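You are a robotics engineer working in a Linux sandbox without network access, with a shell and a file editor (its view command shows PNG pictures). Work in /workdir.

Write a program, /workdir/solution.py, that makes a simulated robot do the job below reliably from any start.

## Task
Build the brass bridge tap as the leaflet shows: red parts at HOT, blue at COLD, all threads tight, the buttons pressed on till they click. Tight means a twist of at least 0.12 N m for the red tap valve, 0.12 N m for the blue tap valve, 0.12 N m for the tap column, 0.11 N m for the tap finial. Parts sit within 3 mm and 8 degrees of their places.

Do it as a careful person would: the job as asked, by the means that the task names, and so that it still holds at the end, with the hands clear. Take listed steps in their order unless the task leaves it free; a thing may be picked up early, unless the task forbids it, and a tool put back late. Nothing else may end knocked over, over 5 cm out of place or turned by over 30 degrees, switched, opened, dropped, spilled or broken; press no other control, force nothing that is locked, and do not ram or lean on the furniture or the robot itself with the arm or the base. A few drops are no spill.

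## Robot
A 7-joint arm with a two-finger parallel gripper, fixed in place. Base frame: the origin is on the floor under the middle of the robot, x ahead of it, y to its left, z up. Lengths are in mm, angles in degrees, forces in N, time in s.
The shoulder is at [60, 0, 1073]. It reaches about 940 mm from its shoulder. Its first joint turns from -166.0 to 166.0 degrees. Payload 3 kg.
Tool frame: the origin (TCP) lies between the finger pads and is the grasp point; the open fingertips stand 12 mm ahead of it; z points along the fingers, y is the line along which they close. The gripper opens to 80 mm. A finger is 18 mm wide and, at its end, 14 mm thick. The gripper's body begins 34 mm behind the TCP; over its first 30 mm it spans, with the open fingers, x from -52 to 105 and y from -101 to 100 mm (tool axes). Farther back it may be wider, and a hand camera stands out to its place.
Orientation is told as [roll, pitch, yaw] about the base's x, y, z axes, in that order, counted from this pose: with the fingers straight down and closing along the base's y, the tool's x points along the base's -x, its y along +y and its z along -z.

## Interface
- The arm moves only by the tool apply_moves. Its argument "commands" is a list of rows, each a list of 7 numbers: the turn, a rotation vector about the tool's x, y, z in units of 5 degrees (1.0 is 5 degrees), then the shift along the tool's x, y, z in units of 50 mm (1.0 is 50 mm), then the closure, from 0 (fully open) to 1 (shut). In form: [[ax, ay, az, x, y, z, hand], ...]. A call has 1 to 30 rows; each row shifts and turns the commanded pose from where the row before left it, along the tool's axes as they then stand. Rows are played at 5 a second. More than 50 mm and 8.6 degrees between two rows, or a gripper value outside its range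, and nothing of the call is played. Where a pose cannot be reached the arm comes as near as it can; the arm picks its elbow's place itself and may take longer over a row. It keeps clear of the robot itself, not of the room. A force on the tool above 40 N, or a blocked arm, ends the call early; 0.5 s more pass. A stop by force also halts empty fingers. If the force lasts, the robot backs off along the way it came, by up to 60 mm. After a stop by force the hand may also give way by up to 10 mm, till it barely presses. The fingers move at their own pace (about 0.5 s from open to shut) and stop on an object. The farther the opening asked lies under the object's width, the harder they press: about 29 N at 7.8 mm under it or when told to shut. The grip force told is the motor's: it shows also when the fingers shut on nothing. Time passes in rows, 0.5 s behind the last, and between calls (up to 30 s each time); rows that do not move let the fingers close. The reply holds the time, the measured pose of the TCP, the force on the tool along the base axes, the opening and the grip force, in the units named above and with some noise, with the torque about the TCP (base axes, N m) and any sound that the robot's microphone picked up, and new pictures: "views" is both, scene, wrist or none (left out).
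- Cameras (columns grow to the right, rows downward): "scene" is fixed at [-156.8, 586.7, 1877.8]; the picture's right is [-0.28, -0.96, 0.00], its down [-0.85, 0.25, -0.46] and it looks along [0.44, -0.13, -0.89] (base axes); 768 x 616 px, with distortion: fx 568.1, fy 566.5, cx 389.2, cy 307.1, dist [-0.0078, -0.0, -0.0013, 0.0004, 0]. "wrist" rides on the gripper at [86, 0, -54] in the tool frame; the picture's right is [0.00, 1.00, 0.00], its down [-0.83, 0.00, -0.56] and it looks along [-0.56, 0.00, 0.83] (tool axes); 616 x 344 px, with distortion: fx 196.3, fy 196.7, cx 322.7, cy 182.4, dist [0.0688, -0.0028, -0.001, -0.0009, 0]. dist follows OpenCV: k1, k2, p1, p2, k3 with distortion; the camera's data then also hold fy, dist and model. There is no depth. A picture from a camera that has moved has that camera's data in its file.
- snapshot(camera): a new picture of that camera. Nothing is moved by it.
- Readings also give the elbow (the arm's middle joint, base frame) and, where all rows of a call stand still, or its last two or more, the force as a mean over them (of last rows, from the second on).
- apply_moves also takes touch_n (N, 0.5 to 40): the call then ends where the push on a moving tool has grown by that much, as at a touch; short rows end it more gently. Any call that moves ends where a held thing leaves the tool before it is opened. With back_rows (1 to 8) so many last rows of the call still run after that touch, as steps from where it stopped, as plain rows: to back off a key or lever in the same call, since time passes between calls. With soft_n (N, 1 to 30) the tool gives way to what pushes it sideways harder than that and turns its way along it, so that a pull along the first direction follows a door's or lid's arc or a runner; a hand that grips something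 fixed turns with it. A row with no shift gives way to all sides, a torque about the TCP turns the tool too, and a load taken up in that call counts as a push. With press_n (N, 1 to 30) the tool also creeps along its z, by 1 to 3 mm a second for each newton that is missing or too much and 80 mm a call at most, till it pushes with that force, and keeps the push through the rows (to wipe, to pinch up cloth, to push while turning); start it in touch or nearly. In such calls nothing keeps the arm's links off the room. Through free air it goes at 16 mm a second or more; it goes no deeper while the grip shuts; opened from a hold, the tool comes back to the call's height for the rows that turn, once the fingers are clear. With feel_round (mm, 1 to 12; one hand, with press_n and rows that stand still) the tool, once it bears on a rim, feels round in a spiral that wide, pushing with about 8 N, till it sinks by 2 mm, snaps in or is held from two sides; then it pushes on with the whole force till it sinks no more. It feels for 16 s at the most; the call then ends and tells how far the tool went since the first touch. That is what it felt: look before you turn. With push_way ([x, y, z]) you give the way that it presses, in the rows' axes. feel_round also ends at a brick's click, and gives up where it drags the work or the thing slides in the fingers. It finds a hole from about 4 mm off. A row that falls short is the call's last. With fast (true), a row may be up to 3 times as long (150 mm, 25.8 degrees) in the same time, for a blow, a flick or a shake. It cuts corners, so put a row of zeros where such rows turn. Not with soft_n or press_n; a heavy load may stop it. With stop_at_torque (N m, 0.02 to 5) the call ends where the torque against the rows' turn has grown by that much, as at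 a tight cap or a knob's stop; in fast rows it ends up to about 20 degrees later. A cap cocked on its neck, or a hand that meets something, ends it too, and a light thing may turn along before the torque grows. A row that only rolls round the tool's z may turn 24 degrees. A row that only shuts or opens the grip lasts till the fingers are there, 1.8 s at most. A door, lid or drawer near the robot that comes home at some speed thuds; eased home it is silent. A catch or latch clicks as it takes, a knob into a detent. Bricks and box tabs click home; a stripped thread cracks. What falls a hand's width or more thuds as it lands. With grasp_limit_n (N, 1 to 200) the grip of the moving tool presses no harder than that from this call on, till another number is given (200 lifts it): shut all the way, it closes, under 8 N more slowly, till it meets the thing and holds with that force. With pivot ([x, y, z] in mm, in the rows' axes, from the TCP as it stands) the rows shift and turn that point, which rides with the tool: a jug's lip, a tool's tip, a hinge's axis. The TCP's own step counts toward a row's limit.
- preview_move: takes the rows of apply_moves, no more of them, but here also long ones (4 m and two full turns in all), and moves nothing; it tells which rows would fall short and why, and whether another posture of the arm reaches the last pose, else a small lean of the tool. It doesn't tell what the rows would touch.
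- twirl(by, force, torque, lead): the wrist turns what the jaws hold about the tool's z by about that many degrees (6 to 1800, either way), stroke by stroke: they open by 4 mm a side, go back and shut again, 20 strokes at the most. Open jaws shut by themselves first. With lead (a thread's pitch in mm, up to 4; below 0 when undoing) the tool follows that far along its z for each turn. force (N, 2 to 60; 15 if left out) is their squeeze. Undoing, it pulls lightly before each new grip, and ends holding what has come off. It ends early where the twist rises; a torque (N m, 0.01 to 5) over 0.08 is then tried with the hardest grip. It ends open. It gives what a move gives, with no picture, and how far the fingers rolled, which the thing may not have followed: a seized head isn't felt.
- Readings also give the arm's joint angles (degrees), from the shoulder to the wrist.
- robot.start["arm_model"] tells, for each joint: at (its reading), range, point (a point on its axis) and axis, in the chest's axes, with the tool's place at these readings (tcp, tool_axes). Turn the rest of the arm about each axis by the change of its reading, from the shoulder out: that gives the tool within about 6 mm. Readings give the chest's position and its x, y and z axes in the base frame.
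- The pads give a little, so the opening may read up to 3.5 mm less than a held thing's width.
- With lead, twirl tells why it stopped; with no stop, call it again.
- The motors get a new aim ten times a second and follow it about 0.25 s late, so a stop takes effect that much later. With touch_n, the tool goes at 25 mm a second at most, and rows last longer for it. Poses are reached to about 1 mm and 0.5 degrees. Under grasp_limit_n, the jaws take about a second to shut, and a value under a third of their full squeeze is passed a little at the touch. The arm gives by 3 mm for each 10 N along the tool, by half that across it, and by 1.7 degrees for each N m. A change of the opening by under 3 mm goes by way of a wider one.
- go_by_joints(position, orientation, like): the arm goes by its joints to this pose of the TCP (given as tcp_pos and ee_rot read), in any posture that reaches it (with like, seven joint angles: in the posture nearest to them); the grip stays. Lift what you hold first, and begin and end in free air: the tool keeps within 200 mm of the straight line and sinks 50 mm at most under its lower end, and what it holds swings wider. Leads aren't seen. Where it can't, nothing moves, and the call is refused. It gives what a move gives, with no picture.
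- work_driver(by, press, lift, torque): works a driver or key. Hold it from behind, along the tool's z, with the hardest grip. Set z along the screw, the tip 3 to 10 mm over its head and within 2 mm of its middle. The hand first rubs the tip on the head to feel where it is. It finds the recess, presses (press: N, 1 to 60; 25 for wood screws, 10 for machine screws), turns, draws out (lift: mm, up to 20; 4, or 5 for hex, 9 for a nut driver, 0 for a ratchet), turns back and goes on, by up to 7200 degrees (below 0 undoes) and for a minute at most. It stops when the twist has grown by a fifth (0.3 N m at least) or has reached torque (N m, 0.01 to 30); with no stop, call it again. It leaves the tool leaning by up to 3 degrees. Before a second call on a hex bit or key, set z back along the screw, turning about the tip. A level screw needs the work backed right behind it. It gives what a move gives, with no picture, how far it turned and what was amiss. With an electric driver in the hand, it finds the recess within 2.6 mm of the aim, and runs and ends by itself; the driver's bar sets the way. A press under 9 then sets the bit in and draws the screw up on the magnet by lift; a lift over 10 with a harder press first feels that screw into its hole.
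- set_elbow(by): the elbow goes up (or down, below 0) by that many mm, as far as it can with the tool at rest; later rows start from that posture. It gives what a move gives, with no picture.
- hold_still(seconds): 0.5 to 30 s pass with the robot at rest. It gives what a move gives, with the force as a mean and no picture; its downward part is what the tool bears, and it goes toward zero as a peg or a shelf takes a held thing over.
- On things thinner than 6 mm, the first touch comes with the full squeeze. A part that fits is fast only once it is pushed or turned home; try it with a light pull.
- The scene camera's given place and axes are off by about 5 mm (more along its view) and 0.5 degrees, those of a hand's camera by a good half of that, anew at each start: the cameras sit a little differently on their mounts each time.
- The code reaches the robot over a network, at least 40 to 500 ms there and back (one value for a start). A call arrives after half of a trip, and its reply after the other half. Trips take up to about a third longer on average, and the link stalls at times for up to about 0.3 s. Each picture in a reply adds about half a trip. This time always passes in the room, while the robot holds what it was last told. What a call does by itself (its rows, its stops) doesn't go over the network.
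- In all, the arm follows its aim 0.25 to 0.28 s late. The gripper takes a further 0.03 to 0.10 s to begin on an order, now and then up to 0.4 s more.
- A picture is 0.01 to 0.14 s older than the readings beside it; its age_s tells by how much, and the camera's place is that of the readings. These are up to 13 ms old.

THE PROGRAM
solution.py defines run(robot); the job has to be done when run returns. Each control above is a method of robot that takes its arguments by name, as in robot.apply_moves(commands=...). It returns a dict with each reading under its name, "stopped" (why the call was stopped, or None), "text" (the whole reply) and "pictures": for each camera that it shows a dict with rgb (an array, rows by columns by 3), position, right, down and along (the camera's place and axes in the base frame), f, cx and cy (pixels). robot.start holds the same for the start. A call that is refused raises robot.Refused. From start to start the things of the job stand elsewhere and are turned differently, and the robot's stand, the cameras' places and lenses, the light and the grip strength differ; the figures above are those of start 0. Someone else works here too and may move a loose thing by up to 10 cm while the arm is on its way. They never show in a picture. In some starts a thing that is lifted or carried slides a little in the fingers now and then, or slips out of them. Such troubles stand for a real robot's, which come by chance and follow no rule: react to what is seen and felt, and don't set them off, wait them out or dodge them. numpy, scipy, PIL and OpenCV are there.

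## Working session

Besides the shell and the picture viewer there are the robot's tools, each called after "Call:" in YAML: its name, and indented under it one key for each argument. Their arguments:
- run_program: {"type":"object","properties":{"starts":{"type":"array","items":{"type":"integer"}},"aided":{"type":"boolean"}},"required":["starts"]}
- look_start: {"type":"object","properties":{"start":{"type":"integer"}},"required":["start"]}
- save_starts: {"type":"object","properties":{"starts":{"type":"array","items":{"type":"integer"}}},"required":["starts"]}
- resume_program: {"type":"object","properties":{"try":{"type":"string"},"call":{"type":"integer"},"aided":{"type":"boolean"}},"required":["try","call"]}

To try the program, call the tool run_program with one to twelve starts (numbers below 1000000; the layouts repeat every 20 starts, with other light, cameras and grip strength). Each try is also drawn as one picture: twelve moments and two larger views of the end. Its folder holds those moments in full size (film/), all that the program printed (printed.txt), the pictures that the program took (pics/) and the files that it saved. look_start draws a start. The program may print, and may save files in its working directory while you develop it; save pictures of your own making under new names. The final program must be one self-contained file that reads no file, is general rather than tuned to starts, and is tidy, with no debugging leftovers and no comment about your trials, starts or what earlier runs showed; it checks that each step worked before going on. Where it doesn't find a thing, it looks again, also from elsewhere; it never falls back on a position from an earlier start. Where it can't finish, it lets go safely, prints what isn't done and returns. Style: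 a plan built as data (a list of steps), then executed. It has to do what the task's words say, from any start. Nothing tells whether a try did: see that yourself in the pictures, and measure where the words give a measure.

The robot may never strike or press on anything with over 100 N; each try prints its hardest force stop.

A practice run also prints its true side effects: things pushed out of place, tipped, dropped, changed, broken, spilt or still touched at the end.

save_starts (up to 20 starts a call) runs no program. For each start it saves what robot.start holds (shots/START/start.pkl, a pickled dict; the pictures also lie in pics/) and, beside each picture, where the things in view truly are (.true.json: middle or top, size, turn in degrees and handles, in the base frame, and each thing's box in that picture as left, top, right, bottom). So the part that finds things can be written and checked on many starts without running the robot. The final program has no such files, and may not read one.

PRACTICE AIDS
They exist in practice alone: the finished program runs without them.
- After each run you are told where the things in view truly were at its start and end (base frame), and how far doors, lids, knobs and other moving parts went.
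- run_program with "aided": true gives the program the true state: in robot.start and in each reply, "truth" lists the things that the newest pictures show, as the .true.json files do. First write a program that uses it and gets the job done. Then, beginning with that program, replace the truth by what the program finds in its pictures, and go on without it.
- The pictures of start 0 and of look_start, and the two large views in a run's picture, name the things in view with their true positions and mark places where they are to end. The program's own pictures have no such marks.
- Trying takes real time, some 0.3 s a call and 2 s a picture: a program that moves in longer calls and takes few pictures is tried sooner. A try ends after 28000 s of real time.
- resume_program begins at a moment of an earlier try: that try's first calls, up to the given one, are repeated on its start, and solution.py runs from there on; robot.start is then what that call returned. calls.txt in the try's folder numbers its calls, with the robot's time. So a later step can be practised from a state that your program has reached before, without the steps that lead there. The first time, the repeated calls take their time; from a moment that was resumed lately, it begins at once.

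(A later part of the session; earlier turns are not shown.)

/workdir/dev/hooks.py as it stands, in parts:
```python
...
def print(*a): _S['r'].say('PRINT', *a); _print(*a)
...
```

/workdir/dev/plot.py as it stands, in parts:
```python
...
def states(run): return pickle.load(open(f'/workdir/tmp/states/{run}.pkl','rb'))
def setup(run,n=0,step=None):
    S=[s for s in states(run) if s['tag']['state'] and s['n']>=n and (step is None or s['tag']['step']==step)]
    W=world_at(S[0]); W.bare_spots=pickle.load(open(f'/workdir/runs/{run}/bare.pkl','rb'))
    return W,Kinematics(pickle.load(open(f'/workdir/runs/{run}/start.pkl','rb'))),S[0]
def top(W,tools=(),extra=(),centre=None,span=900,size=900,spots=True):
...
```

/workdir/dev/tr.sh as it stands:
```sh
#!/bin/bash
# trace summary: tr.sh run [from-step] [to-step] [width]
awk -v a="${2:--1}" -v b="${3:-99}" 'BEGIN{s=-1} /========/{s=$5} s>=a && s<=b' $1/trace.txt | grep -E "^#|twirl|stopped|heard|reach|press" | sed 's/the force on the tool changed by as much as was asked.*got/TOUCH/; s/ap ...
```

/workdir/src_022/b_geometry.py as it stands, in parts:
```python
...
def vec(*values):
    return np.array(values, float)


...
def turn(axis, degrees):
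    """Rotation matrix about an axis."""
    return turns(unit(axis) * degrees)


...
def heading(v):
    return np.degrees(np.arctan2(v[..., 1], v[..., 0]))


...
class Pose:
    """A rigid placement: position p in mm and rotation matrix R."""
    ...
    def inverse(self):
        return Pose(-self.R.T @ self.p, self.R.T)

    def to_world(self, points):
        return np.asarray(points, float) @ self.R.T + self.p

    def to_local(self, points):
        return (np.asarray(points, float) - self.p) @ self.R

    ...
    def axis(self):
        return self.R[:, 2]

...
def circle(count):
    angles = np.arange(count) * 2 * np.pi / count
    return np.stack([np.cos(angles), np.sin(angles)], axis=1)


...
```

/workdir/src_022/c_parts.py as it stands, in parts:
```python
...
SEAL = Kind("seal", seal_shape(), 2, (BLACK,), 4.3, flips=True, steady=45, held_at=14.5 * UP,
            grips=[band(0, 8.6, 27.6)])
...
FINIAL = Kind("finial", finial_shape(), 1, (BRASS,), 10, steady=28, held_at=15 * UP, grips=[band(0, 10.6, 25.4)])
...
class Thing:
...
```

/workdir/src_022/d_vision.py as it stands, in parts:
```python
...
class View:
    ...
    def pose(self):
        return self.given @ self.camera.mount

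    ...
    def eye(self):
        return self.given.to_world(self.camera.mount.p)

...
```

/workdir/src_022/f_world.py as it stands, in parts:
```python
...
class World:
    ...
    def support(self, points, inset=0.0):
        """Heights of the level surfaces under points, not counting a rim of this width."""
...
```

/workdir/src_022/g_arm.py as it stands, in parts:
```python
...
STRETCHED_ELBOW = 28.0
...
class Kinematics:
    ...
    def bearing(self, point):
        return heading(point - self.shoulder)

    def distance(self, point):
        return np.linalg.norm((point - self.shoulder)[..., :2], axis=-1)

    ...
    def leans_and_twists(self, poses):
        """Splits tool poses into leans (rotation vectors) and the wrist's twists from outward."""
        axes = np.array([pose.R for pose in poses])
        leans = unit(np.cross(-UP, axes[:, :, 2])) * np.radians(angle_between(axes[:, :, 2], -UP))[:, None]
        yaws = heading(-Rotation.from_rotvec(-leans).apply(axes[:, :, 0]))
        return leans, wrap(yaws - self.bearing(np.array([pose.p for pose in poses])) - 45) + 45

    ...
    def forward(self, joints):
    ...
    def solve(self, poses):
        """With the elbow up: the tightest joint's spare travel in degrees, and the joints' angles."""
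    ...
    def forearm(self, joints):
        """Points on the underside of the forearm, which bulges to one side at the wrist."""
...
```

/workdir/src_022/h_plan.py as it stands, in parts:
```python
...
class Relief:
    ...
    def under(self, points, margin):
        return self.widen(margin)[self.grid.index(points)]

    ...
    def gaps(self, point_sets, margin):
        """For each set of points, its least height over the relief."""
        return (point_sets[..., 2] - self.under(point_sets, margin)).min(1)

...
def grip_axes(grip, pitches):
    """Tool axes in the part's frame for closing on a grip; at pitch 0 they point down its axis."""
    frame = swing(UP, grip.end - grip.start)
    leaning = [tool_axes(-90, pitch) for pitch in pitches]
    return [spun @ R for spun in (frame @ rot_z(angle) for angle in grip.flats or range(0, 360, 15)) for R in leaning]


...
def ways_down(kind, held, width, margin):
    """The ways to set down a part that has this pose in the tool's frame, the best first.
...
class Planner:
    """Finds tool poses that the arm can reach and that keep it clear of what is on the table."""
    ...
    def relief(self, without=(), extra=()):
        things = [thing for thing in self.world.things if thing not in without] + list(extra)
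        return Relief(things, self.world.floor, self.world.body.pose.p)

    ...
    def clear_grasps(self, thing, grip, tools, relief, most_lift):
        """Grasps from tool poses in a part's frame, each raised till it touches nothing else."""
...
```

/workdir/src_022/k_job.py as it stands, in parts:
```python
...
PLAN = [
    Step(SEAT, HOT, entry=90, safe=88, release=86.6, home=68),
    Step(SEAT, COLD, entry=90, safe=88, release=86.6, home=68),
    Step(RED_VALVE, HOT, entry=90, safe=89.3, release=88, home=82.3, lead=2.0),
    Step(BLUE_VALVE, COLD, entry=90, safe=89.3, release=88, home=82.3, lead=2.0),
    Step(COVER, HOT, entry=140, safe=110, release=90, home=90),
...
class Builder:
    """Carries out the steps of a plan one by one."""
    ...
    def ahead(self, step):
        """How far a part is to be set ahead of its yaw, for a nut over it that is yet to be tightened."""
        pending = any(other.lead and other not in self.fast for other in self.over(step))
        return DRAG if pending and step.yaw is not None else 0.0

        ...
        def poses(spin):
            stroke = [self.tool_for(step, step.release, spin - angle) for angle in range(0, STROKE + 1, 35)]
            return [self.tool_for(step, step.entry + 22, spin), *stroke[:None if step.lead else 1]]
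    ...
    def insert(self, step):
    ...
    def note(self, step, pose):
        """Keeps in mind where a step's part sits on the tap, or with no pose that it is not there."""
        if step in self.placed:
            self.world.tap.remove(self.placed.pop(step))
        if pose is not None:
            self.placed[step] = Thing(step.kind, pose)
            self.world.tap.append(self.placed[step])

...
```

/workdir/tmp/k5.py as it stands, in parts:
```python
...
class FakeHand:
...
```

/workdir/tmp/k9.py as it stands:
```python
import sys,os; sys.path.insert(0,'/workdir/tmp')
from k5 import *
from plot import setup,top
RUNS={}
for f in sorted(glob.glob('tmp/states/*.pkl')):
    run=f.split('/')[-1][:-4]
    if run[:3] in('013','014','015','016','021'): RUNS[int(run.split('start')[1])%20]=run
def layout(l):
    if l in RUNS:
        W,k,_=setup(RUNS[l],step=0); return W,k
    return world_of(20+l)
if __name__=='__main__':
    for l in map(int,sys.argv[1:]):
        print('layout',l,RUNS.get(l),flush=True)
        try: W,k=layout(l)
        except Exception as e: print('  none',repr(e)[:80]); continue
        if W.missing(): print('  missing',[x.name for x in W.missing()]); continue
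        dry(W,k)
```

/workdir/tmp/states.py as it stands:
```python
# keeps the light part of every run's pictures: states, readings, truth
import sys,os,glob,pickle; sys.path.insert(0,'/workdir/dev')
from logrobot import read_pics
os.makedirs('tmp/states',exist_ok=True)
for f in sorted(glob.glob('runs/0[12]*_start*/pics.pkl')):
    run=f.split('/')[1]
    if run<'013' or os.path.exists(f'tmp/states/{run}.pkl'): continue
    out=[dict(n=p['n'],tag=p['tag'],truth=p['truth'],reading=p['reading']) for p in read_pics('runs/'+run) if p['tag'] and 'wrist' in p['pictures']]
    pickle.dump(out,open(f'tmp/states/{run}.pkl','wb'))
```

Call:
run_program:
  starts: [60,62,64,68,49,50,72,73,74,77,79,66]
  aided: true

```text
start 60: the program ran to its end; ended at 1851 s after 519 calls; force stops 0; side effects: none; picture: runs/022_start60/film.png
truly, at the start (base frame, mm): bridge tap body middle [494.0, 591.0, 949.0], turned -28.0 degrees; valve seat middle [435.0, 472.0, 910.0], turned -123.0 degrees; valve cover middle [404.0, 411.0, 917.0], turned -165.0 degrees; cross handle middle [589.0, 236.0, 924.0], turned -13.0 degrees; valve seat middle [186.0, 654.0, 928.0], turned 85.0 degrees; valve cover middle [426.0, 338.0, 917.0], turned 180.0 degrees; cross handle middle [694.0, 124.0, 912.0], turned -112.0 degrees; spout seal middle [501.0, 329.0, 920.0], turned -23.0 degrees; swan spout middle [661.0, 364.0, 948.0], turned 45.0 degrees; spout seal middle [598.0, 355.0, 920.0], turned -83.0 degrees; red tap valve middle [351.0, 477.0, 933.0], turned 7.0 degrees; red tap button middle [318.0, 669.0, 930.0], turned -117.0 degrees; blue tap valve middle [71.0, 733.0, 933.0], turned -80.0 degrees; blue tap button middle [245.0, 556.0, 912.0], turned -4.0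 degrees; tap column middle [404.0, 778.0, 968.0], turned -138.0 degrees; tap finial middle [260.0, 842.0, 921.0], turned -107.0 degrees
truly, at the end (base frame, mm): bridge tap body middle [494.0, 594.0, 949.0], turned -27.0 degrees; valve cover middle [570.0, 555.0, 1007.0], turned -135.0 degrees; cross handle middle [419.0, 633.0, 1029.0], turned 58.0 degrees; valve cover middle [420.0, 633.0, 1007.0], turned 147.0 degrees; cross handle middle [570.0, 555.0, 1029.0], turned -26.0 degrees; spout seal middle [494.0, 594.0, 1054.0], turned -56.0 degrees; swan spout middle [464.0, 532.0, 1093.0], turned -26.0 degrees; spout seal middle [494.0, 594.0, 1100.0], turned -39.0 degrees; red tap button middle [419.0, 633.0, 1045.0], turned -115.0 degrees; blue tap button middle [570.0, 554.0, 1045.0], turned 23.0 degrees; tap column middle [494.0, 594.0, 1050.0], turned -120.0 degrees; tap finial middle [494.0, 594.0, 1122.0], turned -162.0 degrees; parts block middle [220.0, 675.0, 913.0], turned -45.0 degrees; leaflet middle [645.0, 735.0, 1037.0], turned -45.0 degrees
handle at COLD: the handle slipped out of the fingers
handle at COLD: the handle slipped out of the fingers
spout at the middle post: the tap body is not to be seen
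The tap is built.

start 62: the program ran to its end; ended at 1949 s after 700 calls; force stops 0; side effects: none; picture: runs/022_start62/film.png
truly, at the start (base frame, mm): bridge tap body middle [298.0, 523.0, 949.0], turned -41.0 degrees; valve seat middle [223.0, 779.0, 910.0], turned -58.0 degrees; valve cover middle [387.0, 265.0, 929.0], turned -83.0 degrees; cross handle middle [477.0, 233.0, 924.0], turned -30.0 degrees; valve seat middle [142.0, 838.0, 910.0], turned 97.0 degrees; valve cover middle [518.0, 487.0, 917.0], turned 10.0 degrees; cross handle middle [557.0, 80.0, 912.0], turned 164.0 degrees; spout seal middle [432.0, 307.0, 920.0], turned -133.0 degrees; swan spout middle [551.0, 331.0, 948.0], turned 48.0 degrees; spout seal middle [675.0, 264.0, 916.0], turned -114.0 degrees; red tap valve middle [183.0, 456.0, 933.0], turned -125.0 degrees; red tap button middle [121.0, 723.0, 930.0], turned -29.0 degrees; blue tap valve middle [315.0, 333.0, 933.0], turned 179.0 degrees; blue tap button middle [72.0, 591.0, 930.0], turned -83.0 degrees; tap column middle [-14.0, 753.0, 968.0], turned 77.0 degrees; tap finial middle [343.0, 663.0, 921.0], turned 139.0 degrees
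truly, at the end (base frame, mm): bridge tap body middle [299.0, 523.0, 949.0], turned -41.0 degrees; valve cover middle [235.0, 579.0, 1007.0], turned 6.0 degrees; cross handle middle [235.0, 579.0, 1029.0], turned -40.0 degrees; valve cover middle [363.0, 467.0, 1007.0], turned 50.0 degrees; cross handle middle [362.0, 467.0, 1029.0], turned -132.0 degrees; spout seal middle [298.0, 524.0, 1054.0], turned -70.0 degrees; swan spout middle [253.0, 472.0, 1093.0], turned -41.0 degrees; spout seal middle [299.0, 524.0, 1100.0], turned -174.0 degrees; red tap button middle [234.0, 579.0, 1045.0], turned -9.0 degrees; blue tap button middle [363.0, 468.0, 1045.0], turned -123.0 degrees; tap column middle [299.0, 523.0, 1050.0], turned -174.0 degrees; tap finial middle [299.0, 523.0, 1122.0], turned 12.0 degrees; parts board middle [515.0, 269.0, 924.0], turned -42.0 degrees; leaflet middle [464.0, 761.0, 1037.0], turned -46.0 degrees
spout at the middle post: the spout slipped out of the fingers
spout at the middle post: the spout slipped out of the fingers
spout at the middle post: the spout slipped out of the fingers
spout at the middle post: it does not go onto its post
The tap is built.

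start 64: the program ran to its end; ended at 1310 s after 472 calls; force stops 0; side effects: none; picture: runs/022_start64/film.png
truly, at the start (base frame, mm): bridge tap body middle [358.0, 534.0, 949.0], turned -53.0 degrees; valve seat middle [217.0, 532.0, 910.0], turned -140.0 degrees; valve cover middle [655.0, 421.0, 917.0], turned -95.0 degrees; cross handle middle [260.0, 451.0, 912.0], turned 47.0 degrees; valve seat middle [339.0, 754.0, 910.0], turned 40.0 degrees; valve cover middle [499.0, 320.0, 929.0], turned -125.0 degrees; cross handle middle [492.0, 221.0, 924.0], turned -2.0 degrees; spout seal middle [693.0, 272.0, 917.0], turned 84.0 degrees; swan spout middle [573.0, 355.0, 948.0], turned 51.0 degrees; spout seal middle [329.0, 358.0, 908.0], turned -90.0 degrees; red tap valve middle [297.0, 789.0, 933.0], turned 81.0 degrees; red tap button middle [131.0, 735.0, 930.0], turned -41.0 degrees; blue tap valve middle [486.0, 613.0, 933.0], turned -44.0 degrees; blue tap button middle [111.0, 654.0, 930.0], turned -175.0 degrees; tap column middle [20.0, 724.0, 968.0], turned -106.0 degrees; tap finial middle [209.0, 486.0, 921.0], turned -41.0 degrees
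truly, at the end (base frame, mm): bridge tap body middle [358.0, 534.0, 949.0], turned -53.0 degrees; valve cover middle [409.0, 465.0, 1007.0], turned -114.0 degrees; cross handle middle [409.0, 466.0, 1029.0], turned 37.0 degrees; valve cover middle [307.0, 603.0, 1007.0], turned -139.0 degrees; cross handle middle [307.0, 602.0, 1029.0], turned 36.0 degrees; spout seal middle [358.0, 534.0, 1100.0], turned 160.0 degrees; swan spout middle [302.0, 494.0, 1093.0], turned -54.0 degrees; spout seal middle [358.0, 534.0, 1054.0], turned -73.0 degrees; red tap button middle [307.0, 602.0, 1045.0], turned -31.0 degrees; blue tap button middle [408.0, 465.0, 1045.0], turned 161.0 degrees; tap column middle [358.0, 534.0, 1050.0], turned 12.0 degrees; tap finial middle [358.0, 534.0, 1122.0], turned -20.0 degrees; parts board middle [541.0, 291.0, 924.0], turned -39.0 degrees
column at the middle post: the column slipped out of the fingers
seal at the middle post: the seal slipped out of the fingers
The tap is built.

start 68: the program ran to its end; ended at 1802 s after 610 calls; force stops 0; side effects: none; picture: runs/022_start68/film.png
truly, at the start (base frame, mm): bridge tap body middle [650.0, 270.0, 949.0], turned -90.0 degrees; valve seat middle [738.0, 357.0, 910.0], turned -7.0 degrees; valve cover middle [478.0, 332.0, 917.0], turned -60.0 degrees; cross handle middle [618.0, -18.0, 924.0], turned -83.0 degrees; valve seat middle [733.0, 454.0, 910.0], turned 20.0 degrees; valve cover middle [741.0, -149.0, 929.0], turned -22.0 degrees; cross handle middle [654.0, -135.0, 924.0], turned -23.0 degrees; spout seal middle [581.0, -154.0, 915.0], turned 85.0 degrees; swan spout middle [741.0, -20.0, 948.0], turned -5.0 degrees; spout seal middle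 [549.0, 297.0, 908.0], turned 161.0 degrees; red tap valve middle [582.0, 605.0, 933.0], turned -107.0 degrees; red tap button middle [654.0, 438.0, 930.0], turned 179.0 degrees; blue tap valve middle [529.0, 608.0, 933.0], turned 21.0 degrees; blue tap button middle [615.0, 504.0, 930.0], turned -9.0 degrees; tap column middle [542.0, 368.0, 968.0], turned -40.0 degrees; tap finial middle [747.0, 548.0, 921.0], turned -165.0 degrees
truly, at the end (base frame, mm): bridge tap body middle [650.0, 270.0, 949.0], turned -90.0 degrees; valve cover middle [651.0, 355.0, 1007.0], turned -96.0 degrees; cross handle middle [650.0, 185.0, 1029.0], turned -90.0 degrees; valve cover middle [650.0, 186.0, 1007.0], turned -12.0 degrees; cross handle middle [650.0, 355.0, 1029.0], turned 0.0 degrees; spout seal middle [650.0, 270.0, 1100.0], turned 82.0 degrees; swan spout middle [581.0, 269.0, 1093.0], turned -89.0 degrees; spout seal middle [650.0, 270.0, 1054.0], turned 148.0 degrees; red tap button middle [650.0, 355.0, 1045.0], turned -63.0 degrees; blue tap button middle [650.0, 185.0, 1045.0], turned 12.0 degrees; tap column middle [650.0, 270.0, 1050.0], turned -26.0 degrees; tap finial middle [650.0, 270.0, 1122.0], turned 69.0 degrees; parts block middle [583.0, 498.0, 913.0], turned -89.0 degrees; leaflet middle [903.0, 305.0, 1037.0], turned -93.0 degrees
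red button at HOT: the fingers closed to 0 mm on the red button
The tap is built.

start 49: the program ran to its end; ended at 1312 s after 482 calls; force stops 0; side effects: none; picture: runs/022_start49/film.png
truly, at the start (base frame, mm): bridge tap body middle [384.0, 531.0, 949.0], turned -42.0 degrees; valve seat middle [309.0, 740.0, 910.0], turned -85.0 degrees; valve cover middle [657.0, 312.0, 929.0], turned -49.0 degrees; cross handle middle [449.0, 319.0, 924.0], turned -41.0 degrees; valve seat middle [151.0, 607.0, 928.0], turned 45.0 degrees; valve cover middle [337.0, 347.0, 917.0], turned -131.0 degrees; cross handle middle [660.0, 165.0, 912.0], turned 40.0 degrees; spout seal middle [676.0, 435.0, 908.0], turned -123.0 degrees; swan spout middle [446.0, 622.0, 929.0], turned -130.0 degrees; spout seal middle [508.0, 370.0, 920.0], turned 1.0 degrees; red tap valve middle [267.0, 501.0, 933.0], turned -45.0 degrees; red tap button middle [113.0, 798.0, 912.0], turned -130.0 degrees; blue tap valve middle [300.0, 413.0, 933.0], turned -128.0 degrees; blue tap button middle [62.0, 680.0, 930.0], turned -108.0 degrees; tap column middle [9.0, 722.0, 968.0], turned 158.0 degrees; tap finial middle [101.0, 562.0, 921.0], turned -179.0 degrees
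truly, at the end (base frame, mm): bridge tap body middle [383.0, 530.0, 949.0], turned -42.0 degrees; valve cover middle [320.0, 587.0, 1007.0], turned 41.0 degrees; cross handle middle [320.0, 587.0, 1029.0], turned -42.0 degrees; valve cover middle [447.0, 473.0, 1007.0], turned -164.0 degrees; cross handle middle [447.0, 473.0, 1029.0], turned 50.0 degrees; spout seal middle [383.0, 530.0, 1100.0], turned -171.0 degrees; swan spout middle [338.0, 478.0, 1093.0], turned -41.0 degrees; spout seal middle [383.0, 530.0, 1054.0], turned -33.0 degrees; red tap button middle [320.0, 587.0, 1045.0], turned -108.0 degrees; blue tap button middle [446.0, 473.0, 1045.0], turned -133.0 degrees; tap column middle [383.0, 530.0, 1050.0], turned -97.0 degrees; tap finial middle [383.0, 530.0, 1122.0], turned -168.0 degrees; leaflet middle [552.0, 745.0, 1037.0], turned -40.0 degrees; parts block middle [163.0, 686.0, 913.0], turned -45.0 degrees
The tap is built.

start 50: the program ran to its end; ended at 1542 s after 564 calls; force stops 0; side effects: none; picture: runs/022_start50/film.png
truly, at the start (base frame, mm): bridge tap body middle [250.0, 585.0, 949.0], turned -53.0 degrees; valve seat middle [-45.0, 672.0, 910.0], turned 145.0 degrees; valve cover middle [163.0, 473.0, 917.0], turned -76.0 degrees; cross handle middle [378.0, 403.0, 924.0], turned 120.0 degrees; valve seat middle [128.0, 869.0, 910.0], turned 178.0 degrees; valve cover middle [417.0, 336.0, 929.0], turned -170.0 degrees; cross handle middle [535.0, 338.0, 924.0], turned 125.0 degrees; spout seal middle [390.0, 631.0, 908.0], turned 150.0 degrees; swan spout middle [537.0, 446.0, 948.0], turned 44.0 degrees; spout seal middle [347.0, 279.0, 908.0], turned 163.0 degrees; red tap valve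 middle [19.0, 600.0, 933.0], turned 98.0 degrees; red tap button middle [164.0, 846.0, 912.0], turned -138.0 degrees; blue tap valve middle [270.0, 748.0, 933.0], turned 50.0 degrees; blue tap button middle [75.0, 737.0, 930.0], turned -44.0 degrees; tap column middle [-49.0, 792.0, 968.0], turned 59.0 degrees; tap finial middle [97.0, 598.0, 914.0], turned 45.0 degrees
truly, at the end (base frame, mm): bridge tap body middle [250.0, 585.0, 949.0], turned -53.0 degrees; valve cover middle [198.0, 653.0, 1007.0], turned -112.0 degrees; cross handle middle [198.0, 652.0, 1029.0], turned 126.0 degrees; valve cover middle [302.0, 517.0, 1007.0], turned -114.0 degrees; cross handle middle [301.0, 517.0, 1029.0], turned 127.0 degrees; spout seal middle [250.0, 585.0, 1100.0], turned 97.0 degrees; swan spout middle [195.0, 542.0, 1093.0], turned -52.0 degrees; spout seal middle [249.0, 585.0, 1054.0], turned 171.0 degrees; red tap button middle [198.0, 652.0, 1045.0], turned 176.0 degrees; blue tap button middle [301.0, 517.0, 1045.0], turned -24.0 degrees; tap column middle [250.0, 585.0, 1050.0], turned 126.0 degrees; tap finial middle [250.0, 584.0, 1122.0], turned -17.0 degrees; leaflet middle [549.0, 675.0, 1037.0], turned -49.0 degrees; parts board middle [498.0, 386.0, 924.0], turned -45.0 degrees
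The tap is built.

start 72: the program ran to its end; ended at 1503 s after 505 calls; force stops 0; side effects: none; picture: runs/022_start72/film.png
truly, at the start (base frame, mm): bridge tap body middle [299.0, 537.0, 949.0], turned -42.0 degrees; valve seat middle [83.0, 509.0, 910.0], turned -159.0 degrees; valve cover middle [374.0, 272.0, 929.0], turned -166.0 degrees; cross handle middle [469.0, 221.0, 924.0], turned -48.0 degrees; valve seat middle [11.0, 614.0, 910.0], turned 37.0 degrees; valve cover middle [228.0, 424.0, 917.0], turned 59.0 degrees; cross handle middle [587.0, 204.0, 912.0], turned 22.0 degrees; spout seal middle [284.0, 381.0, 908.0], turned 100.0 degrees; swan spout middle [495.0, 359.0, 948.0], turned 47.0 degrees; spout seal middle [470.0, 538.0, 908.0], turned -25.0 degrees; red tap valve middle [144.0, 549.0, 933.0], turned 16.0 degrees; red tap button middle [66.0, 795.0, 912.0], turned -39.0 degrees; blue tap valve middle [395.0, 620.0, 933.0], turned 163.0 degrees; blue tap button middle [40.0, 762.0, 912.0], turned 104.0 degrees; tap column middle [-56.0, 801.0, 968.0], turned -47.0 degrees; tap finial middle [235.0, 729.0, 914.0], turned 94.0 degrees
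truly, at the end (base frame, mm): bridge tap body middle [299.0, 537.0, 949.0], turned -42.0 degrees; valve cover middle [362.0, 481.0, 1007.0], turned -147.0 degrees; cross handle middle [236.0, 593.0, 1029.0], turned 48.0 degrees; valve cover middle [236.0, 594.0, 1007.0], turned 93.0 degrees; cross handle middle [363.0, 480.0, 1029.0], turned 48.0 degrees; spout seal middle [299.0, 537.0, 1054.0], turned 145.0 degrees; swan spout middle [255.0, 484.0, 1093.0], turned -39.0 degrees; spout seal middle [299.0, 537.0, 1100.0], turned -3.0 degrees; red tap button middle [236.0, 593.0, 1045.0], turned -64.0 degrees; blue tap button middle [363.0, 480.0, 1045.0], turned 115.0 degrees; tap column middle [299.0, 537.0, 1050.0], turned -56.0 degrees; tap finial middle [299.0, 537.0, 1122.0], turned -180.0 degrees; parts board middle [458.0, 298.0, 924.0], turned -43.0 degrees; leaflet middle [469.0, 751.0, 1037.0], turned -43.0 degrees
The tap is built.

start 73: the program ran to its end; ended at 1357 s after 502 calls; force stops 0; side effects: none; picture: runs/022_start73/film.png
truly, at the start (base frame, mm): bridge tap body middle [650.0, 120.0, 949.0], turned -90.0 degrees; valve seat middle [561.0, 223.0, 910.0], turned 98.0 degrees; valve cover middle [510.0, 104.0, 917.0], turned -111.0 degrees; cross handle middle [523.0, -347.0, 912.0], turned 169.0 degrees; valve seat middle [725.0, 316.0, 910.0], turned -107.0 degrees; valve cover middle [763.0, -164.0, 917.0], turned 99.0 degrees; cross handle middle [673.0, -326.0, 912.0], turned 139.0 degrees; spout seal middle [486.0, -218.0, 908.0], turned 114.0 degrees; swan spout middle [752.0, 139.0, 929.0], turned -173.0 degrees; spout seal middle [739.0, -71.0, 908.0], turned -130.0 degrees; red tap valve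 middle [523.0, 47.0, 933.0], turned 133.0 degrees; red tap button middle [695.0, 421.0, 930.0], turned -52.0 degrees; blue tap valve middle [616.0, 512.0, 933.0], turned 64.0 degrees; blue tap button middle [611.0, 456.0, 912.0], turned -74.0 degrees; tap column middle [509.0, 187.0, 968.0], turned -104.0 degrees; tap finial middle [749.0, 397.0, 921.0], turned 83.0 degrees
truly, at the end (base frame, mm): bridge tap body middle [650.0, 120.0, 949.0], turned -90.0 degrees; valve cover middle [650.0, 204.0, 1007.0], turned -125.0 degrees; cross handle middle [649.0, 205.0, 1029.0], turned -180.0 degrees; valve cover middle [650.0, 35.0, 1007.0], turned 6.0 degrees; cross handle middle [650.0, 35.0, 1029.0], turned -179.0 degrees; spout seal middle [650.0, 120.0, 1054.0], turned 94.0 degrees; swan spout middle [587.0, 90.0, 1091.0], turned -64.0 degrees; spout seal middle [749.0, 25.0, 908.0], turned -130.0 degrees; red tap button middle [649.0, 205.0, 1045.0], turned -32.0 degrees; blue tap button middle [650.0, 35.0, 1045.0], turned -61.0 degrees; tap column middle [650.0, 120.0, 1050.0], turned -134.0 degrees; tap finial middle [749.0, 397.0, 921.0], turned 83.0 degrees; leaflet middle [913.0, 128.0, 1037.0], turned -89.0 degrees; parts board middle [605.0, -175.0, 924.0], turned -90.0 degrees
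cover at COLD: the fingers closed to 26 mm on the cover
seal at the middle post: there is no way to grasp the seal
seal at the middle post: there is no way to grasp the seal
seal at the middle post: there is no way to grasp the seal
seal at the middle post: there is no way to grasp the seal
seal at the middle post: there is no way to grasp the seal
seal at the middle post: there is no way to grasp the seal
seal at the middle post: there is no way to grasp the seal
seal at the middle post: there is no way to grasp the seal
seal at the middle post: there is no way to grasp the seal
seal at the middle post: there is no way to grasp the seal
seal at the middle post: there is no way to grasp the seal
seal at the middle post: there is no way to grasp the seal
seal at the middle post: there is no way to grasp the seal
seal at the middle post: there is no way to grasp the seal
seal at the middle post: there is no way to grasp the seal
seal at the middle post: there is no way to grasp the seal
Giving up: the seal at the middle post does not come right
Not done: spout at the middle post, seal at the middle post, finial at the middle post

start 74: the program ran to its end; ended at 1367 s after 521 calls; force stops 0; side effects: none; picture: runs/022_start74/film.png
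truly, at the start (base frame, mm): bridge tap body middle [446.0, 517.0, 949.0], turned -44.0 degrees; valve seat middle [443.0, 665.0, 910.0], turned 124.0 degrees; valve cover middle [443.0, 374.0, 917.0], turned -121.0 degrees; cross handle middle [607.0, 312.0, 924.0], turned 69.0 degrees; valve seat middle [347.0, 763.0, 910.0], turned 60.0 degrees; valve cover middle [617.0, 122.0, 917.0], turned -138.0 degrees; cross handle middle [684.0, 226.0, 924.0], turned -53.0 degrees; spout seal middle [631.0, 187.0, 920.0], turned 104.0 degrees; swan spout middle [783.0, 429.0, 929.0], turned 18.0 degrees; spout seal middle [540.0, 361.0, 920.0], turned -107.0 degrees; red tap valve middle [393.0, 402.0, 933.0], turned 63.0 degrees; red tap button middle [420.0, 713.0, 912.0], turned 35.0 degrees; blue tap valve middle [343.0, 442.0, 933.0], turned 42.0 degrees; blue tap button middle [293.0, 629.0, 912.0], turned 30.0 degrees; tap column middle [284.0, 519.0, 968.0], turned -16.0 degrees; tap finial middle [251.0, 569.0, 921.0], turned 148.0 degrees
truly, at the end (base frame, mm): bridge tap body middle [445.0, 517.0, 949.0], turned -44.0 degrees; valve cover middle [506.0, 458.0, 1007.0], turned -104.0 degrees; cross handle middle [385.0, 577.0, 1029.0], turned 137.0 degrees; valve cover middle [385.0, 576.0, 1007.0], turned -175.0 degrees; cross handle middle [506.0, 458.0, 1029.0], turned -44.0 degrees; spout seal middle [445.0, 517.0, 1100.0], turned 49.0 degrees; swan spout middle [398.0, 467.0, 1093.0], turned -44.0 degrees; spout seal middle [445.0, 517.0, 1054.0], turned -173.0 degrees; red tap button middle [384.0, 576.0, 1045.0], turned -31.0 degrees; blue tap button middle [506.0, 457.0, 1045.0], turned 71.0 degrees; tap column middle [445.0, 517.0, 1050.0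], turned 105.0 degrees; tap finial middle [445.0, 517.0, 1122.0], turned 78.0 degrees; leaflet middle [602.0, 744.0, 1037.0], turned -41.0 degrees; parts block middle [218.0, 678.0, 913.0], turned -46.0 degrees
The tap is built.

start 77: the program ran to its end; ended at 1336 s after 476 calls; force stops 0; side effects: none; picture: runs/022_start77/film.png
truly, at the start (base frame, mm): bridge tap body middle [326.0, 572.0, 949.0], turned -45.0 degrees; valve seat middle [128.0, 595.0, 910.0], turned -88.0 degrees; valve cover middle [412.0, 366.0, 929.0], turned -22.0 degrees; cross handle middle [619.0, 186.0, 912.0], turned 156.0 degrees; valve seat middle [89.0, 703.0, 928.0], turned -109.0 degrees; valve cover middle [274.0, 473.0, 917.0], turned -109.0 degrees; cross handle middle [480.0, 304.0, 924.0], turned -10.0 degrees; spout seal middle [498.0, 387.0, 920.0], turned 60.0 degrees; swan spout middle [661.0, 372.0, 943.0], turned -4.0 degrees; spout seal middle [471.0, 579.0, 908.0], turned 77.0 degrees; red tap valve middle [150.0, 535.0, 933.0], turned 149.0 degrees; red tap button middle [94.0, 828.0, 912.0], turned -100.0 degrees; blue tap valve middle [432.0, 617.0, 933.0], turned 173.0 degrees; blue tap button middle [-16.0, 699.0, 912.0], turned -28.0 degrees; tap column middle [326.0, 716.0, 968.0], turned 123.0 degrees; tap finial middle [279.0, 758.0, 915.0], turned 13.0 degrees
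truly, at the end (base frame, mm): bridge tap body middle [326.0, 571.0, 949.0], turned -45.0 degrees; valve cover middle [387.0, 511.0, 1007.0], turned 5.0 degrees; cross handle middle [266.0, 631.0, 1029.0], turned 135.0 degrees; valve cover middle [266.0, 631.0, 1007.0], turned -88.0 degrees; cross handle middle [386.0, 511.0, 1029.0], turned 45.0 degrees; spout seal middle [326.0, 571.0, 1054.0], turned 35.0 degrees; swan spout middle [278.0, 522.0, 1093.0], turned -45.0 degrees; spout seal middle [326.0, 571.0, 1100.0], turned 0.0 degrees; red tap button middle [266.0, 631.0, 1045.0], turned -129.0 degrees; blue tap button middle [386.0, 511.0, 1045.0], turned -138.0 degrees; tap column middle [326.0, 571.0, 1050.0], turned -66.0 degrees; tap finial middle [326.0, 571.0, 1122.0], turned -133.0 degrees; parts board middle [530.0, 378.0, 924.0], turned -47.0 degrees; leaflet middle [537.0, 759.0, 1037.0], turned -42.0 degrees
The tap is built.

start 79: the program ran to its end; ended at 1218 s after 451 calls; force stops 0; side effects: none; picture: runs/022_start79/film.png
truly, at the start (base frame, mm): bridge tap body middle [576.0, 215.0, 949.0], turned 4.0 degrees; valve seat middle [466.0, 378.0, 910.0], turned 31.0 degrees; valve cover middle [539.0, 353.0, 917.0], turned 49.0 degrees; cross handle middle [706.0, 37.0, 912.0], turned -169.0 degrees; valve seat middle [683.0, 583.0, 910.0], turned 16.0 degrees; valve cover middle [467.0, -32.0, 929.0], turned 167.0 degrees; cross handle middle [509.0, 106.0, 922.0], turned -94.0 degrees; spout seal middle [647.0, -156.0, 917.0], turned 33.0 degrees; swan spout middle [625.0, -10.0, 948.0], turned 0.0 degrees; spout seal middle [427.0, 71.0, 908.0], turned 24.0 degrees; red tap valve middle [692.0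, 632.0, 933.0], turned 152.0 degrees; red tap button middle [634.0, 389.0, 912.0], turned 173.0 degrees; blue tap valve middle [556.0, 675.0, 933.0], turned 45.0 degrees; blue tap button middle [518.0, 424.0, 912.0], turned 132.0 degrees; tap column middle [704.0, 341.0, 968.0], turned 92.0 degrees; tap finial middle [444.0, 598.0, 921.0], turned 8.0 degrees
truly, at the end (base frame, mm): bridge tap body middle [576.0, 215.0, 949.0], turned 3.0 degrees; valve cover middle [492.0, 210.0, 1007.0], turned 58.0 degrees; cross handle middle [660.0, 221.0, 1029.0], turned -177.0 degrees; valve cover middle [660.0, 220.0, 1007.0], turned 149.0 degrees; cross handle middle [491.0, 210.0, 1029.0], turned -87.0 degrees; spout seal middle [576.0, 216.0, 1100.0], turned 113.0 degrees; swan spout middle [580.0, 147.0, 1093.0], turned 4.0 degrees; spout seal middle [576.0, 215.0, 1054.0], turned -5.0 degrees; red tap button middle [491.0, 210.0, 1045.0], turned 124.0 degrees; blue tap button middle [661.0, 220.0, 1045.0], turned 140.0 degrees; tap column middle [576.0, 215.0, 1050.0], turned 131.0 degrees; tap finial middle [576.0, 215.0, 1122.0], turned 52.0 degrees; parts block middle [550.0, 520.0, 913.0], turned -90.0 degrees
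column at the middle post: the column slipped out of the fingers
The tap is built.

start 66: the program ran to its end; ended at 1184 s after 444 calls; force stops 1, the hardest at 40 N; side effects: none; picture: runs/022_start66/film.png
truly, at the start (base frame, mm): bridge tap body middle [414.0, 584.0, 949.0], turned -64.0 degrees; valve seat middle [283.0, 643.0, 910.0], turned 135.0 degrees; valve cover middle [317.0, 384.0, 917.0], turned 96.0 degrees; cross handle middle [363.0, 279.0, 912.0], turned 94.0 degrees; valve seat middle [86.0, 581.0, 910.0], turned -160.0 degrees; valve cover middle [657.0, 394.0, 917.0], turned 30.0 degrees; cross handle middle [542.0, 153.0, 924.0], turned -3.0 degrees; spout seal middle [701.0, 159.0, 908.0], turned -108.0 degrees; swan spout middle [579.0, 350.0, 948.0], turned 47.0 degrees; spout seal middle [513.0, 258.0, 920.0], turned -144.0 degrees; red tap valve middle [340.0, 468.0, 933.0], turned 167.0 degrees; red tap button middle [129.0, 849.0, 912.0], turned -178.0 degrees; blue tap valve middle [268.0, 763.0, 933.0], turned -71.0 degrees; blue tap button middle [100.0, 793.0, 912.0], turned 148.0 degrees; tap column middle [116.0, 539.0, 968.0], turned -167.0 degrees; tap finial middle [270.0, 474.0, 921.0], turned -77.0 degrees
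truly, at the end (base frame, mm): bridge tap body middle [413.0, 583.0, 949.0], turned -64.0 degrees; valve cover middle [377.0, 659.0, 1007.0], turned 158.0 degrees; cross handle middle [451.0, 507.0, 1029.0], turned 116.0 degrees; valve cover middle [451.0, 506.0, 1007.0], turned 11.0 degrees; cross handle middle [376.0, 659.0, 1029.0], turned 27.0 degrees; spout seal middle [414.0, 583.0, 1100.0], turned -6.0 degrees; swan spout middle [353.0, 551.0, 1093.0], turned -63.0 degrees; spout seal middle [413.0, 583.0, 1054.0], turned -176.0 degrees; red tap button middle [376.0, 659.0, 1045.0], turned 135.0 degrees; blue tap button middle [451.0, 507.0, 1045.0], turned 42.0 degrees; tap column middle [413.0, 583.0, 1050.0], turned -141.0 degrees; tap finial middle [413.0, 583.0, 1122.0], turned -74.0 degrees; leaflet middle [516.0, 780.0, 1037.0], turned -45.0 degrees; parts block middle [163.0, 686.0, 913.0], turned -45.0 degrees
The tap is built.
```

```bash
cd /workdir; python tmp/states.py; bash dev/tr.sh runs/022_start73 11 13 200 | grep -v "track_tap True" | head -40; cat > tmp/p7.py <<'EOF'
import sys; sys.path.insert(0,'/workdir/dev')
from plot import *
S=[s for s in states('022_start73') if s['tag']['step']==13]
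W,k,s=setup('022_start73',n=S[-1]['n']); P=Planner(k,W); t=[t for t in W.loose if t.kind is SEAL][0]; print(t.centre,W.body.pose.to_local(t.centre)); relief=P.relief([t])
grip=SEAL.grips[0]
for aside in (0,3.5,7):
    tools = [Pose(grip.middle - R @ vec(x, 0, depth), R) for R in grip_axes(grip, range(-180, 180, 8)) for x in {-aside, aside} for depth in (1, 6)]
    gs=P.clear_grasps(t,grip,tools,relief,16); poses=[t.pose@g.tool for g in gs]
    sp,J=k.solve(poses); gap=relief.gaps(k.forearm(J),20); print(aside,len(gs),(sp>5).sum(),np.sort(gap[sp>5])[::-1][:10].round())
    for i in np.argsort(-gap*(sp>5)-1000*(sp>5))[:5]: print('  ',poses[i].axis.round(2),heading(poses[i].R[:,0]).round(),gs[i].cost,gap[i].round(),sp[i].round(),ways_down(SEAL,gs[i].tool.inverse(),27.6,3)[0][0].round())
i=np.argmax(gap+1000*(sp>5)); im=top(W,[poses[i]]); c=W.body.pose.p
for q in k.forearm(J[i:i+1])[0]: cv2.circle(im,(int(450-(q[1]-c[1])),int(450-(q[0]-c[0]))),1,(0,120,0),-1)
cv2.imwrite('tmp/top.png',im)
EOF
python tmp/p7.py
```

```text
# > carry_out ======== 11 seal at the middle post t=1075.0 cpu=243
# < inspect seal c=[486.8,-218.2,908.2] tilt=4 m=0.46 err=[0.8,-0.2,0.2] truetilt=0 cpu=1.4
# > pick seal cost=6.4 open=36.6 lean=4
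# < pick held p=[0.4,-0.,14.6] tilt=[0.,0.,0.] w=26.2
# < measure_held held p=[0.4,-0.,13.5] tilt=[0.,0.,0.]
# < lower True foot=166.5
# < gauge seal at the middle post dz=-1.7 yaw=0.0 tilt=0 views=1
# > carry_out ======== 12 spout at the middle post t=1109.6 cpu=246
# < inspect spout c=[602.,-185.,940.1] tilt=10 m=0.43 err=[0.,-1.,-0.9] truetilt=10 cpu=5.4
# > pick spout cost=0.0 open=29 lean=10
# < pick held p=[69.7,0.,38.2] tilt=[0.,0.,0.] w=15.0
# < measure_held held p=[69.7,0.,36.6] tilt=[0.,0.1,0.] cpu=1.4
428 n=28 touch=5 t=1146.5 p=[586.9,90.3,1141.3] F=[-0.6,0.0,-1.3] T=[-0.04,0.05,0.0] w=15.0 g=38.0 stopped in row 9: TOUCH
429 n=10 press=5 feel_=3 push_=[-0.002, -0.0, 1.0] t=1153.6 p=[585.9,89.5,1094.3] F=[-0.7,1.2,-1.4] T=[0.01,-0.01,0.04] w=15.0 g=38.3  the tool went since the first touch: [-0.8, -1.1, -46.0] stopped 
# < lower True foot=155.0
# < gauge spout at the middle post dz=3.5 yaw=-0.1 tilt=0 views=1
# > carry_out ======== 13 seal at the middle post t=1157.2 cpu=255
# < inspect seal c=[748.8,24.4,908.3] tilt=0 m=0.49 err=[-0.2,-0.6,0.3] truetilt=0 cpu=4.2
# > shift seal
# PRINT seal at the middle post: there is no way to grasp the seal
# < inspect seal c=[749.2,24.4,908.3] tilt=0 m=0.53 err=[0.2,-0.6,0.3] truetilt=0 cpu=1.9
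# > shift seal
# PRINT seal at the middle post: there is no way to grasp the seal
# < inspect seal c=[748.8,24.3,908.4] tilt=3 m=0.60 err=[-0.2,-0.7,0.4] truetilt=0 cpu=1.7
# > shift seal
# PRINT seal at the middle post: there is no way to grasp the seal
# < inspect seal c=[749.1,24.4,908.3] tilt=0 m=0.53 err=[0.1,-0.6,0.3] truetilt=0 cpu=1.4
# > shift seal
# PRINT seal at the middle post: there is no way to grasp the seal
# < inspect seal c=[749.1,24.5,908.3] tilt=0 m=0.48 err=[0.1,-0.5,0.3] truetilt=0 cpu=1.5
# > shift seal
# PRINT seal at the middle post: there is no way to grasp the seal
# < inspect seal c=[748.9,24.5,908.3] tilt=0 m=0.50 err=[-0.1,-0.5,0.3] truetilt=0 cpu=2.0
# > shift seal
# PRINT seal at the middle post: there is no way to grasp the seal
# < inspect seal c=[749.,24.4,908.3] tilt=0 m=0.48 err=[-0.,-0.6,0.3] truetilt=0 cpu=2.1
# > shift seal
# PRINT seal at the middle post: there is no way to grasp the seal
# < inspect seal c=[748.8,24.3,908.3] tilt=0 m=0.52 err=[-0.2,-0.7,0.3] truetilt=0 cpu=2.0
# > shift seal
[749.10626234  24.34294367 908.3       ] [95.55251448 98.31490438  4.2       ]
0 30 30 [-21. -21. -21. -21. -21. -21. -24. -24. -24. -24.]
   [-0.31 -0.15 -0.94] -154.0 5.0125 -21.0 39.0 0.0
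   [-0.31 -0.15 -0.94] -154.0 8.0125 -21.0 39.0 0.0
   [-0.31 -0.15 -0.94] -154.0 15.0125 -21.0 39.0 0.0
   [-0.31 -0.15 -0.94] -154.0 9.0875 -21.0 39.0 0.0
   [-0.31 -0.15 -0.94] -154.0 16.0875 -21.0 39.0 0.0
3.5 24 24 [-20. -20. -20. -21. -21. -21. -21. -21. -21. -21.]
   [-0.31 -0.15 -0.94] -154.0 3.4000000000000012 -20.0 41.0 0.0
   [-0.31 -0.15 -0.94] -154.0 6.400000000000001 -20.0 41.0 0.0
   [-0.31 -0.15 -0.94] -154.0 13.400000000000002 -20.0 41.0 0.0
   [-0.31 -0.15 -0.94] -154.0 6.9375 -21.0 40.0 0.0
   [-0.31 -0.15 -0.94] -154.0 13.9375 -21.0 40.0 0.0
7 18 18 [-21. -21. -21. -22. -22. -22. -22. -22. -22. -32.]
   [-0.19 -0.09 -0.98] -154.0 6.624999999999999 -21.0 49.0 0.0
   [-0.19 -0.09 -0.98] -154.0 9.625 -21.0 49.0 0.0
   [-0.19 -0.09 -0.98] -154.0 16.625 -21.0 49.0 0.0
   [-0.19 -0.09 -0.98] -154.0 6.624999999999999 -22.0 48.0 0.0
   [-0.19 -0.09 -0.98] -154.0 9.625 -22.0 48.0 0.0
```

View /workdir/tmp/top.png

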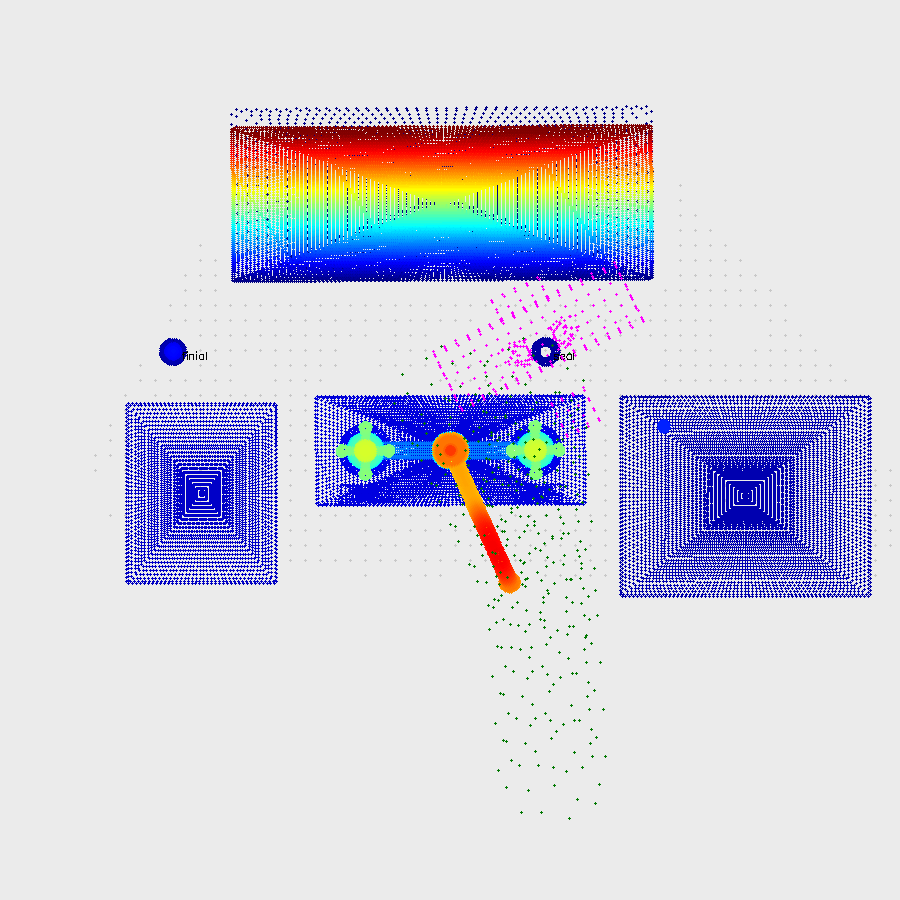

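```bash
cd /workdir; cat > tmp/g1.py <<'EOF'
import sys,os; sys.path.insert(0,'/workdir/tmp')
from k9 import *
def solve3(k,poses,j3):
    want_p, want_R = np.array([p.p for p in poses]), np.array([p.R for p in poses]); self=k
    joints = np.tile(vec(0, 15, j3, 95, 0, 70, 0), (len(poses), 1))
    joints[:, 0], joints[:, 6] = self.bearing(want_p)-0.6*j3, -self.leans_and_twists(poses)[1]
    moving = [0, 1, 3, 4, 5, 6]
    for _ in range(22):
        p, R, points, axes = self.forward(joints)
        twist = Rotation.from_matrix(want_R @ R.transpose(0, 2, 1)).as_rotvec()
        error = np.hstack([want_p - p, twist * 300])
        jacobian = np.dstack([np.cross(axes, p[:, None] - points), axes * 300])[:, moving]
        normal = jacobian @ jacobian.transpose(0, 2, 1) + 100 * np.eye(6)
        step = np.degrees(np.linalg.solve(normal, jacobian @ error[..., None]))[..., 0]
        joints[:, moving] += step / np.maximum(np.abs(step).max(1, keepdims=True) / 20, 1)
        joints[:, 3] = np.maximum(joints[:, 3], STRETCHED_ELBOW)
    spare = np.minimum(joints - self.limits[:, 0], self.limits[:, 1] - joints)
    spare[:, 3] = np.minimum(spare[:, 3], joints[:, 3] - STRETCHED_ELBOW)
    return np.where(np.linalg.norm(error, axis=1) < 2, spare.min(1), -1.0), joints
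kind={'seal':SEAL,'finial':FINIAL}[sys.argv[1]]; grip=kind.grips[0]
for l in map(int,sys.argv[2:]):
    W,k=layout(l); W.loose=[]; H=FakeHand(W,k); B=Builder(H,PLAN); P=H.planner
    for s in PLAN[:13]: B.note(s,s.pose(W.body,s.home,B.ahead(s)))
    relief=P.relief(); print('layout',l,'yaw',round(W.body.pose.yaw-k.bearing(W.body.pose.p)),'r',k.distance(W.body.pose.p).round())
    for y in range(160,-201,-30):
        row=''
        for x in range(-210,211,30):
            p=W.body.pose.to_world(vec(x,y,0)); p[2]=W.support(p); t=Thing(kind,Pose(p))
            if relief.under(t.surface,1.5).max()>p[2]+1 and not (relief.under(t.surface,1.5).min()>p[2]-1 and relief.under(t.surface,1.5).max()>p[2]+150 and abs(y)>30): row+=' '; continue
            def tries(rolls):
                tools=[Pose(grip.middle-R@turn(vec(1,0,0),r)@vec(0,0,6),R@turn(vec(1,0,0),r)) for R in grip_axes(grip,range(-60,61,8)) for r in rolls]
                return [t.pose@g.tool for g in P.clear_grasps(t,grip,tools,relief,16) if g.opening<grip.width+10 and g.opening<grip.width+6]
            def ok(poses,j3=0,m=20,g=10):
                if not poses: return False
                sp,J=solve3(k,poses[::1+len(poses)//60],j3); return ((sp>5)&(relief.gaps(k.forearm(J),m)>g)).any()
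            a=tries([0])
            if ok(a): row+='.'; continue
            if ok(a,0,6,3): row+='m'; continue
            b=tries([-14,-7,7,14])
            if ok(b): row+='r'; continue
            if ok(b,0,6,3): row+='R'; continue
            if ok(a+b,40) or ok(a+b,-40): row+='e'; continue
            row+='F' if a+b else 'H'
        print('  ',' '.join(row),flush=True)
EOF
export OMP_NUM_THREADS=1; (timeout 570 python tmp/g1.py seal 13 8 3 19 > tmp/d1.txt 2>&1 &) ; timeout 570 python tmp/g1.py seal 14 12 7 0 > tmp/d2.txt 2>&1; sleep 15; paste tmp/d1.txt tmp/d2.txt | expand -t 45
```

```text
layout 13 yaw -102 r 602.0                   layout 14 yaw -98 r 645.0
                                                          H F F F F F m . . .
   . . . . H F F F F F F m . . .                . . . . F F F F F F F F . . .
   . . . . m F F F F m F . . . .                . . . . m F F F F F F m m . .
   . . . F H H H H H H H m . . .                . . .                     . .
   . .   .   H H H H H   .   .                  . .   .   H F H H H   .      
   . .                       .                  . e                       . .
   . .                       . .                . e                       . .
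   . .   . . H H     H H .   . .                . .   . . H H     H H .   . .
   . . . . . H H H H H H H . . .                . . . . . H H H H H H H . . .
   . . . . . . . e H H H . . . .                . . . . . . . . H H H . . . .
       . . . . . . H H H . . . .                  . . . . . . . H H H .      
   . . . . . . . . . H . . . . .                . . . . . . . . . H . . . . .
   . . . . . . . . . . . . . . .                . . . . . . . . . . . . . . .
layout 8 yaw -115 r 650.0                    layout 12 yaw -108 r 588.0
                               .                . . m m F F F F F F F   e   .
   m m m F H H H H H H H F H                    . . . m F F F F m F m . . . .
   . m m F F F F H H H H m H                    . . . . m m m m . . m . . . .
   . . m F H H H H H H H H H . .                    .                   . . .
   F F   F   H H H H H   .   . .                . . F .   H H H . H   .      
   . .                       . .                . .                          
   . .                       . .                . .                       . .
   . .   . . H H     H H .   . .                . .   . . H H     H H .   . .
   . .   H . H H H H H H H .                    .   . . . H H H H H H H   . .
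   . .   . . . . e H H H . . . .                .   . . . . . F H H H .   . .
   . .   . . . . . H H H . . . .                . . . . . . . . H H H .   . .
         . . . . . . H . . . . .                . . . . . . . . . H . .   . .
   . . . . . . . . . . . . . . .                . . . . . . . . . . . . . . .
layout 3 yaw 159 r 533.0                     layout 7 yaw 72 r 574.0
   . . . . . . . . . . . . . . .                  . . . . . . . . . . .      
   . . . . . . . . . . . . . . .                . . . . . . . . . . . .   . .
     . . . . . . . . . . . . . .                . . . . . . . . . . . .   . .
     m .                   . . .                . . .                     . .
     H   .   . . . . .   .   . .                .     .   . . . . .   .   . .
     H                       . .                .                         . .
     H                       . .                .   H                     . .
         R F H H     H H .   . .                .     . . H H     H H r   . .
       F H F H H H H H H H . . .                . . . m H H H H H H H H H . .
       F F F F H H H H       . .                . . . . H H H H H H H H H m .
       F F m F . . H H r .   . .                . . m F           H          
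       F F m F . . . H . .   . .                                             
   H F F m . F . . . . . . . . .                                          H H
layout 19 yaw -19 r 560.0                    layout 0 yaw -82 r 734.0
   . . . . . . . . . . . . . .                  . .                   H H H H
   . . . . . . . . . . . . . .                  . . . F H                    
   . . . . . . . . . . . . . m                  . . . F F H H H              
   . . . .                 m F                  . . .                        
   . . . .   . . . . .   H   H                  F .   .   H H H H H   H   H H
   . .                       H                  .                         . .
   . .                                          .                         . .
   . . . . . H H     H H H                      . .   . . H H     H H .   H F
   . . . . . H H H H H H H H                      . . . . H H H H H H H   . .
   . . . . .       H H H H H                      . . . . . . . H H H F .    
   . . . . . . . . H   H H H                    . . . . . . . . H H H   . . .
   . . . . . . . .     H F H                    . . . . . . . . . H .   . . .
   . .   . . . . . . . m . . .                  . . . . . . . . . . . . . . .
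```

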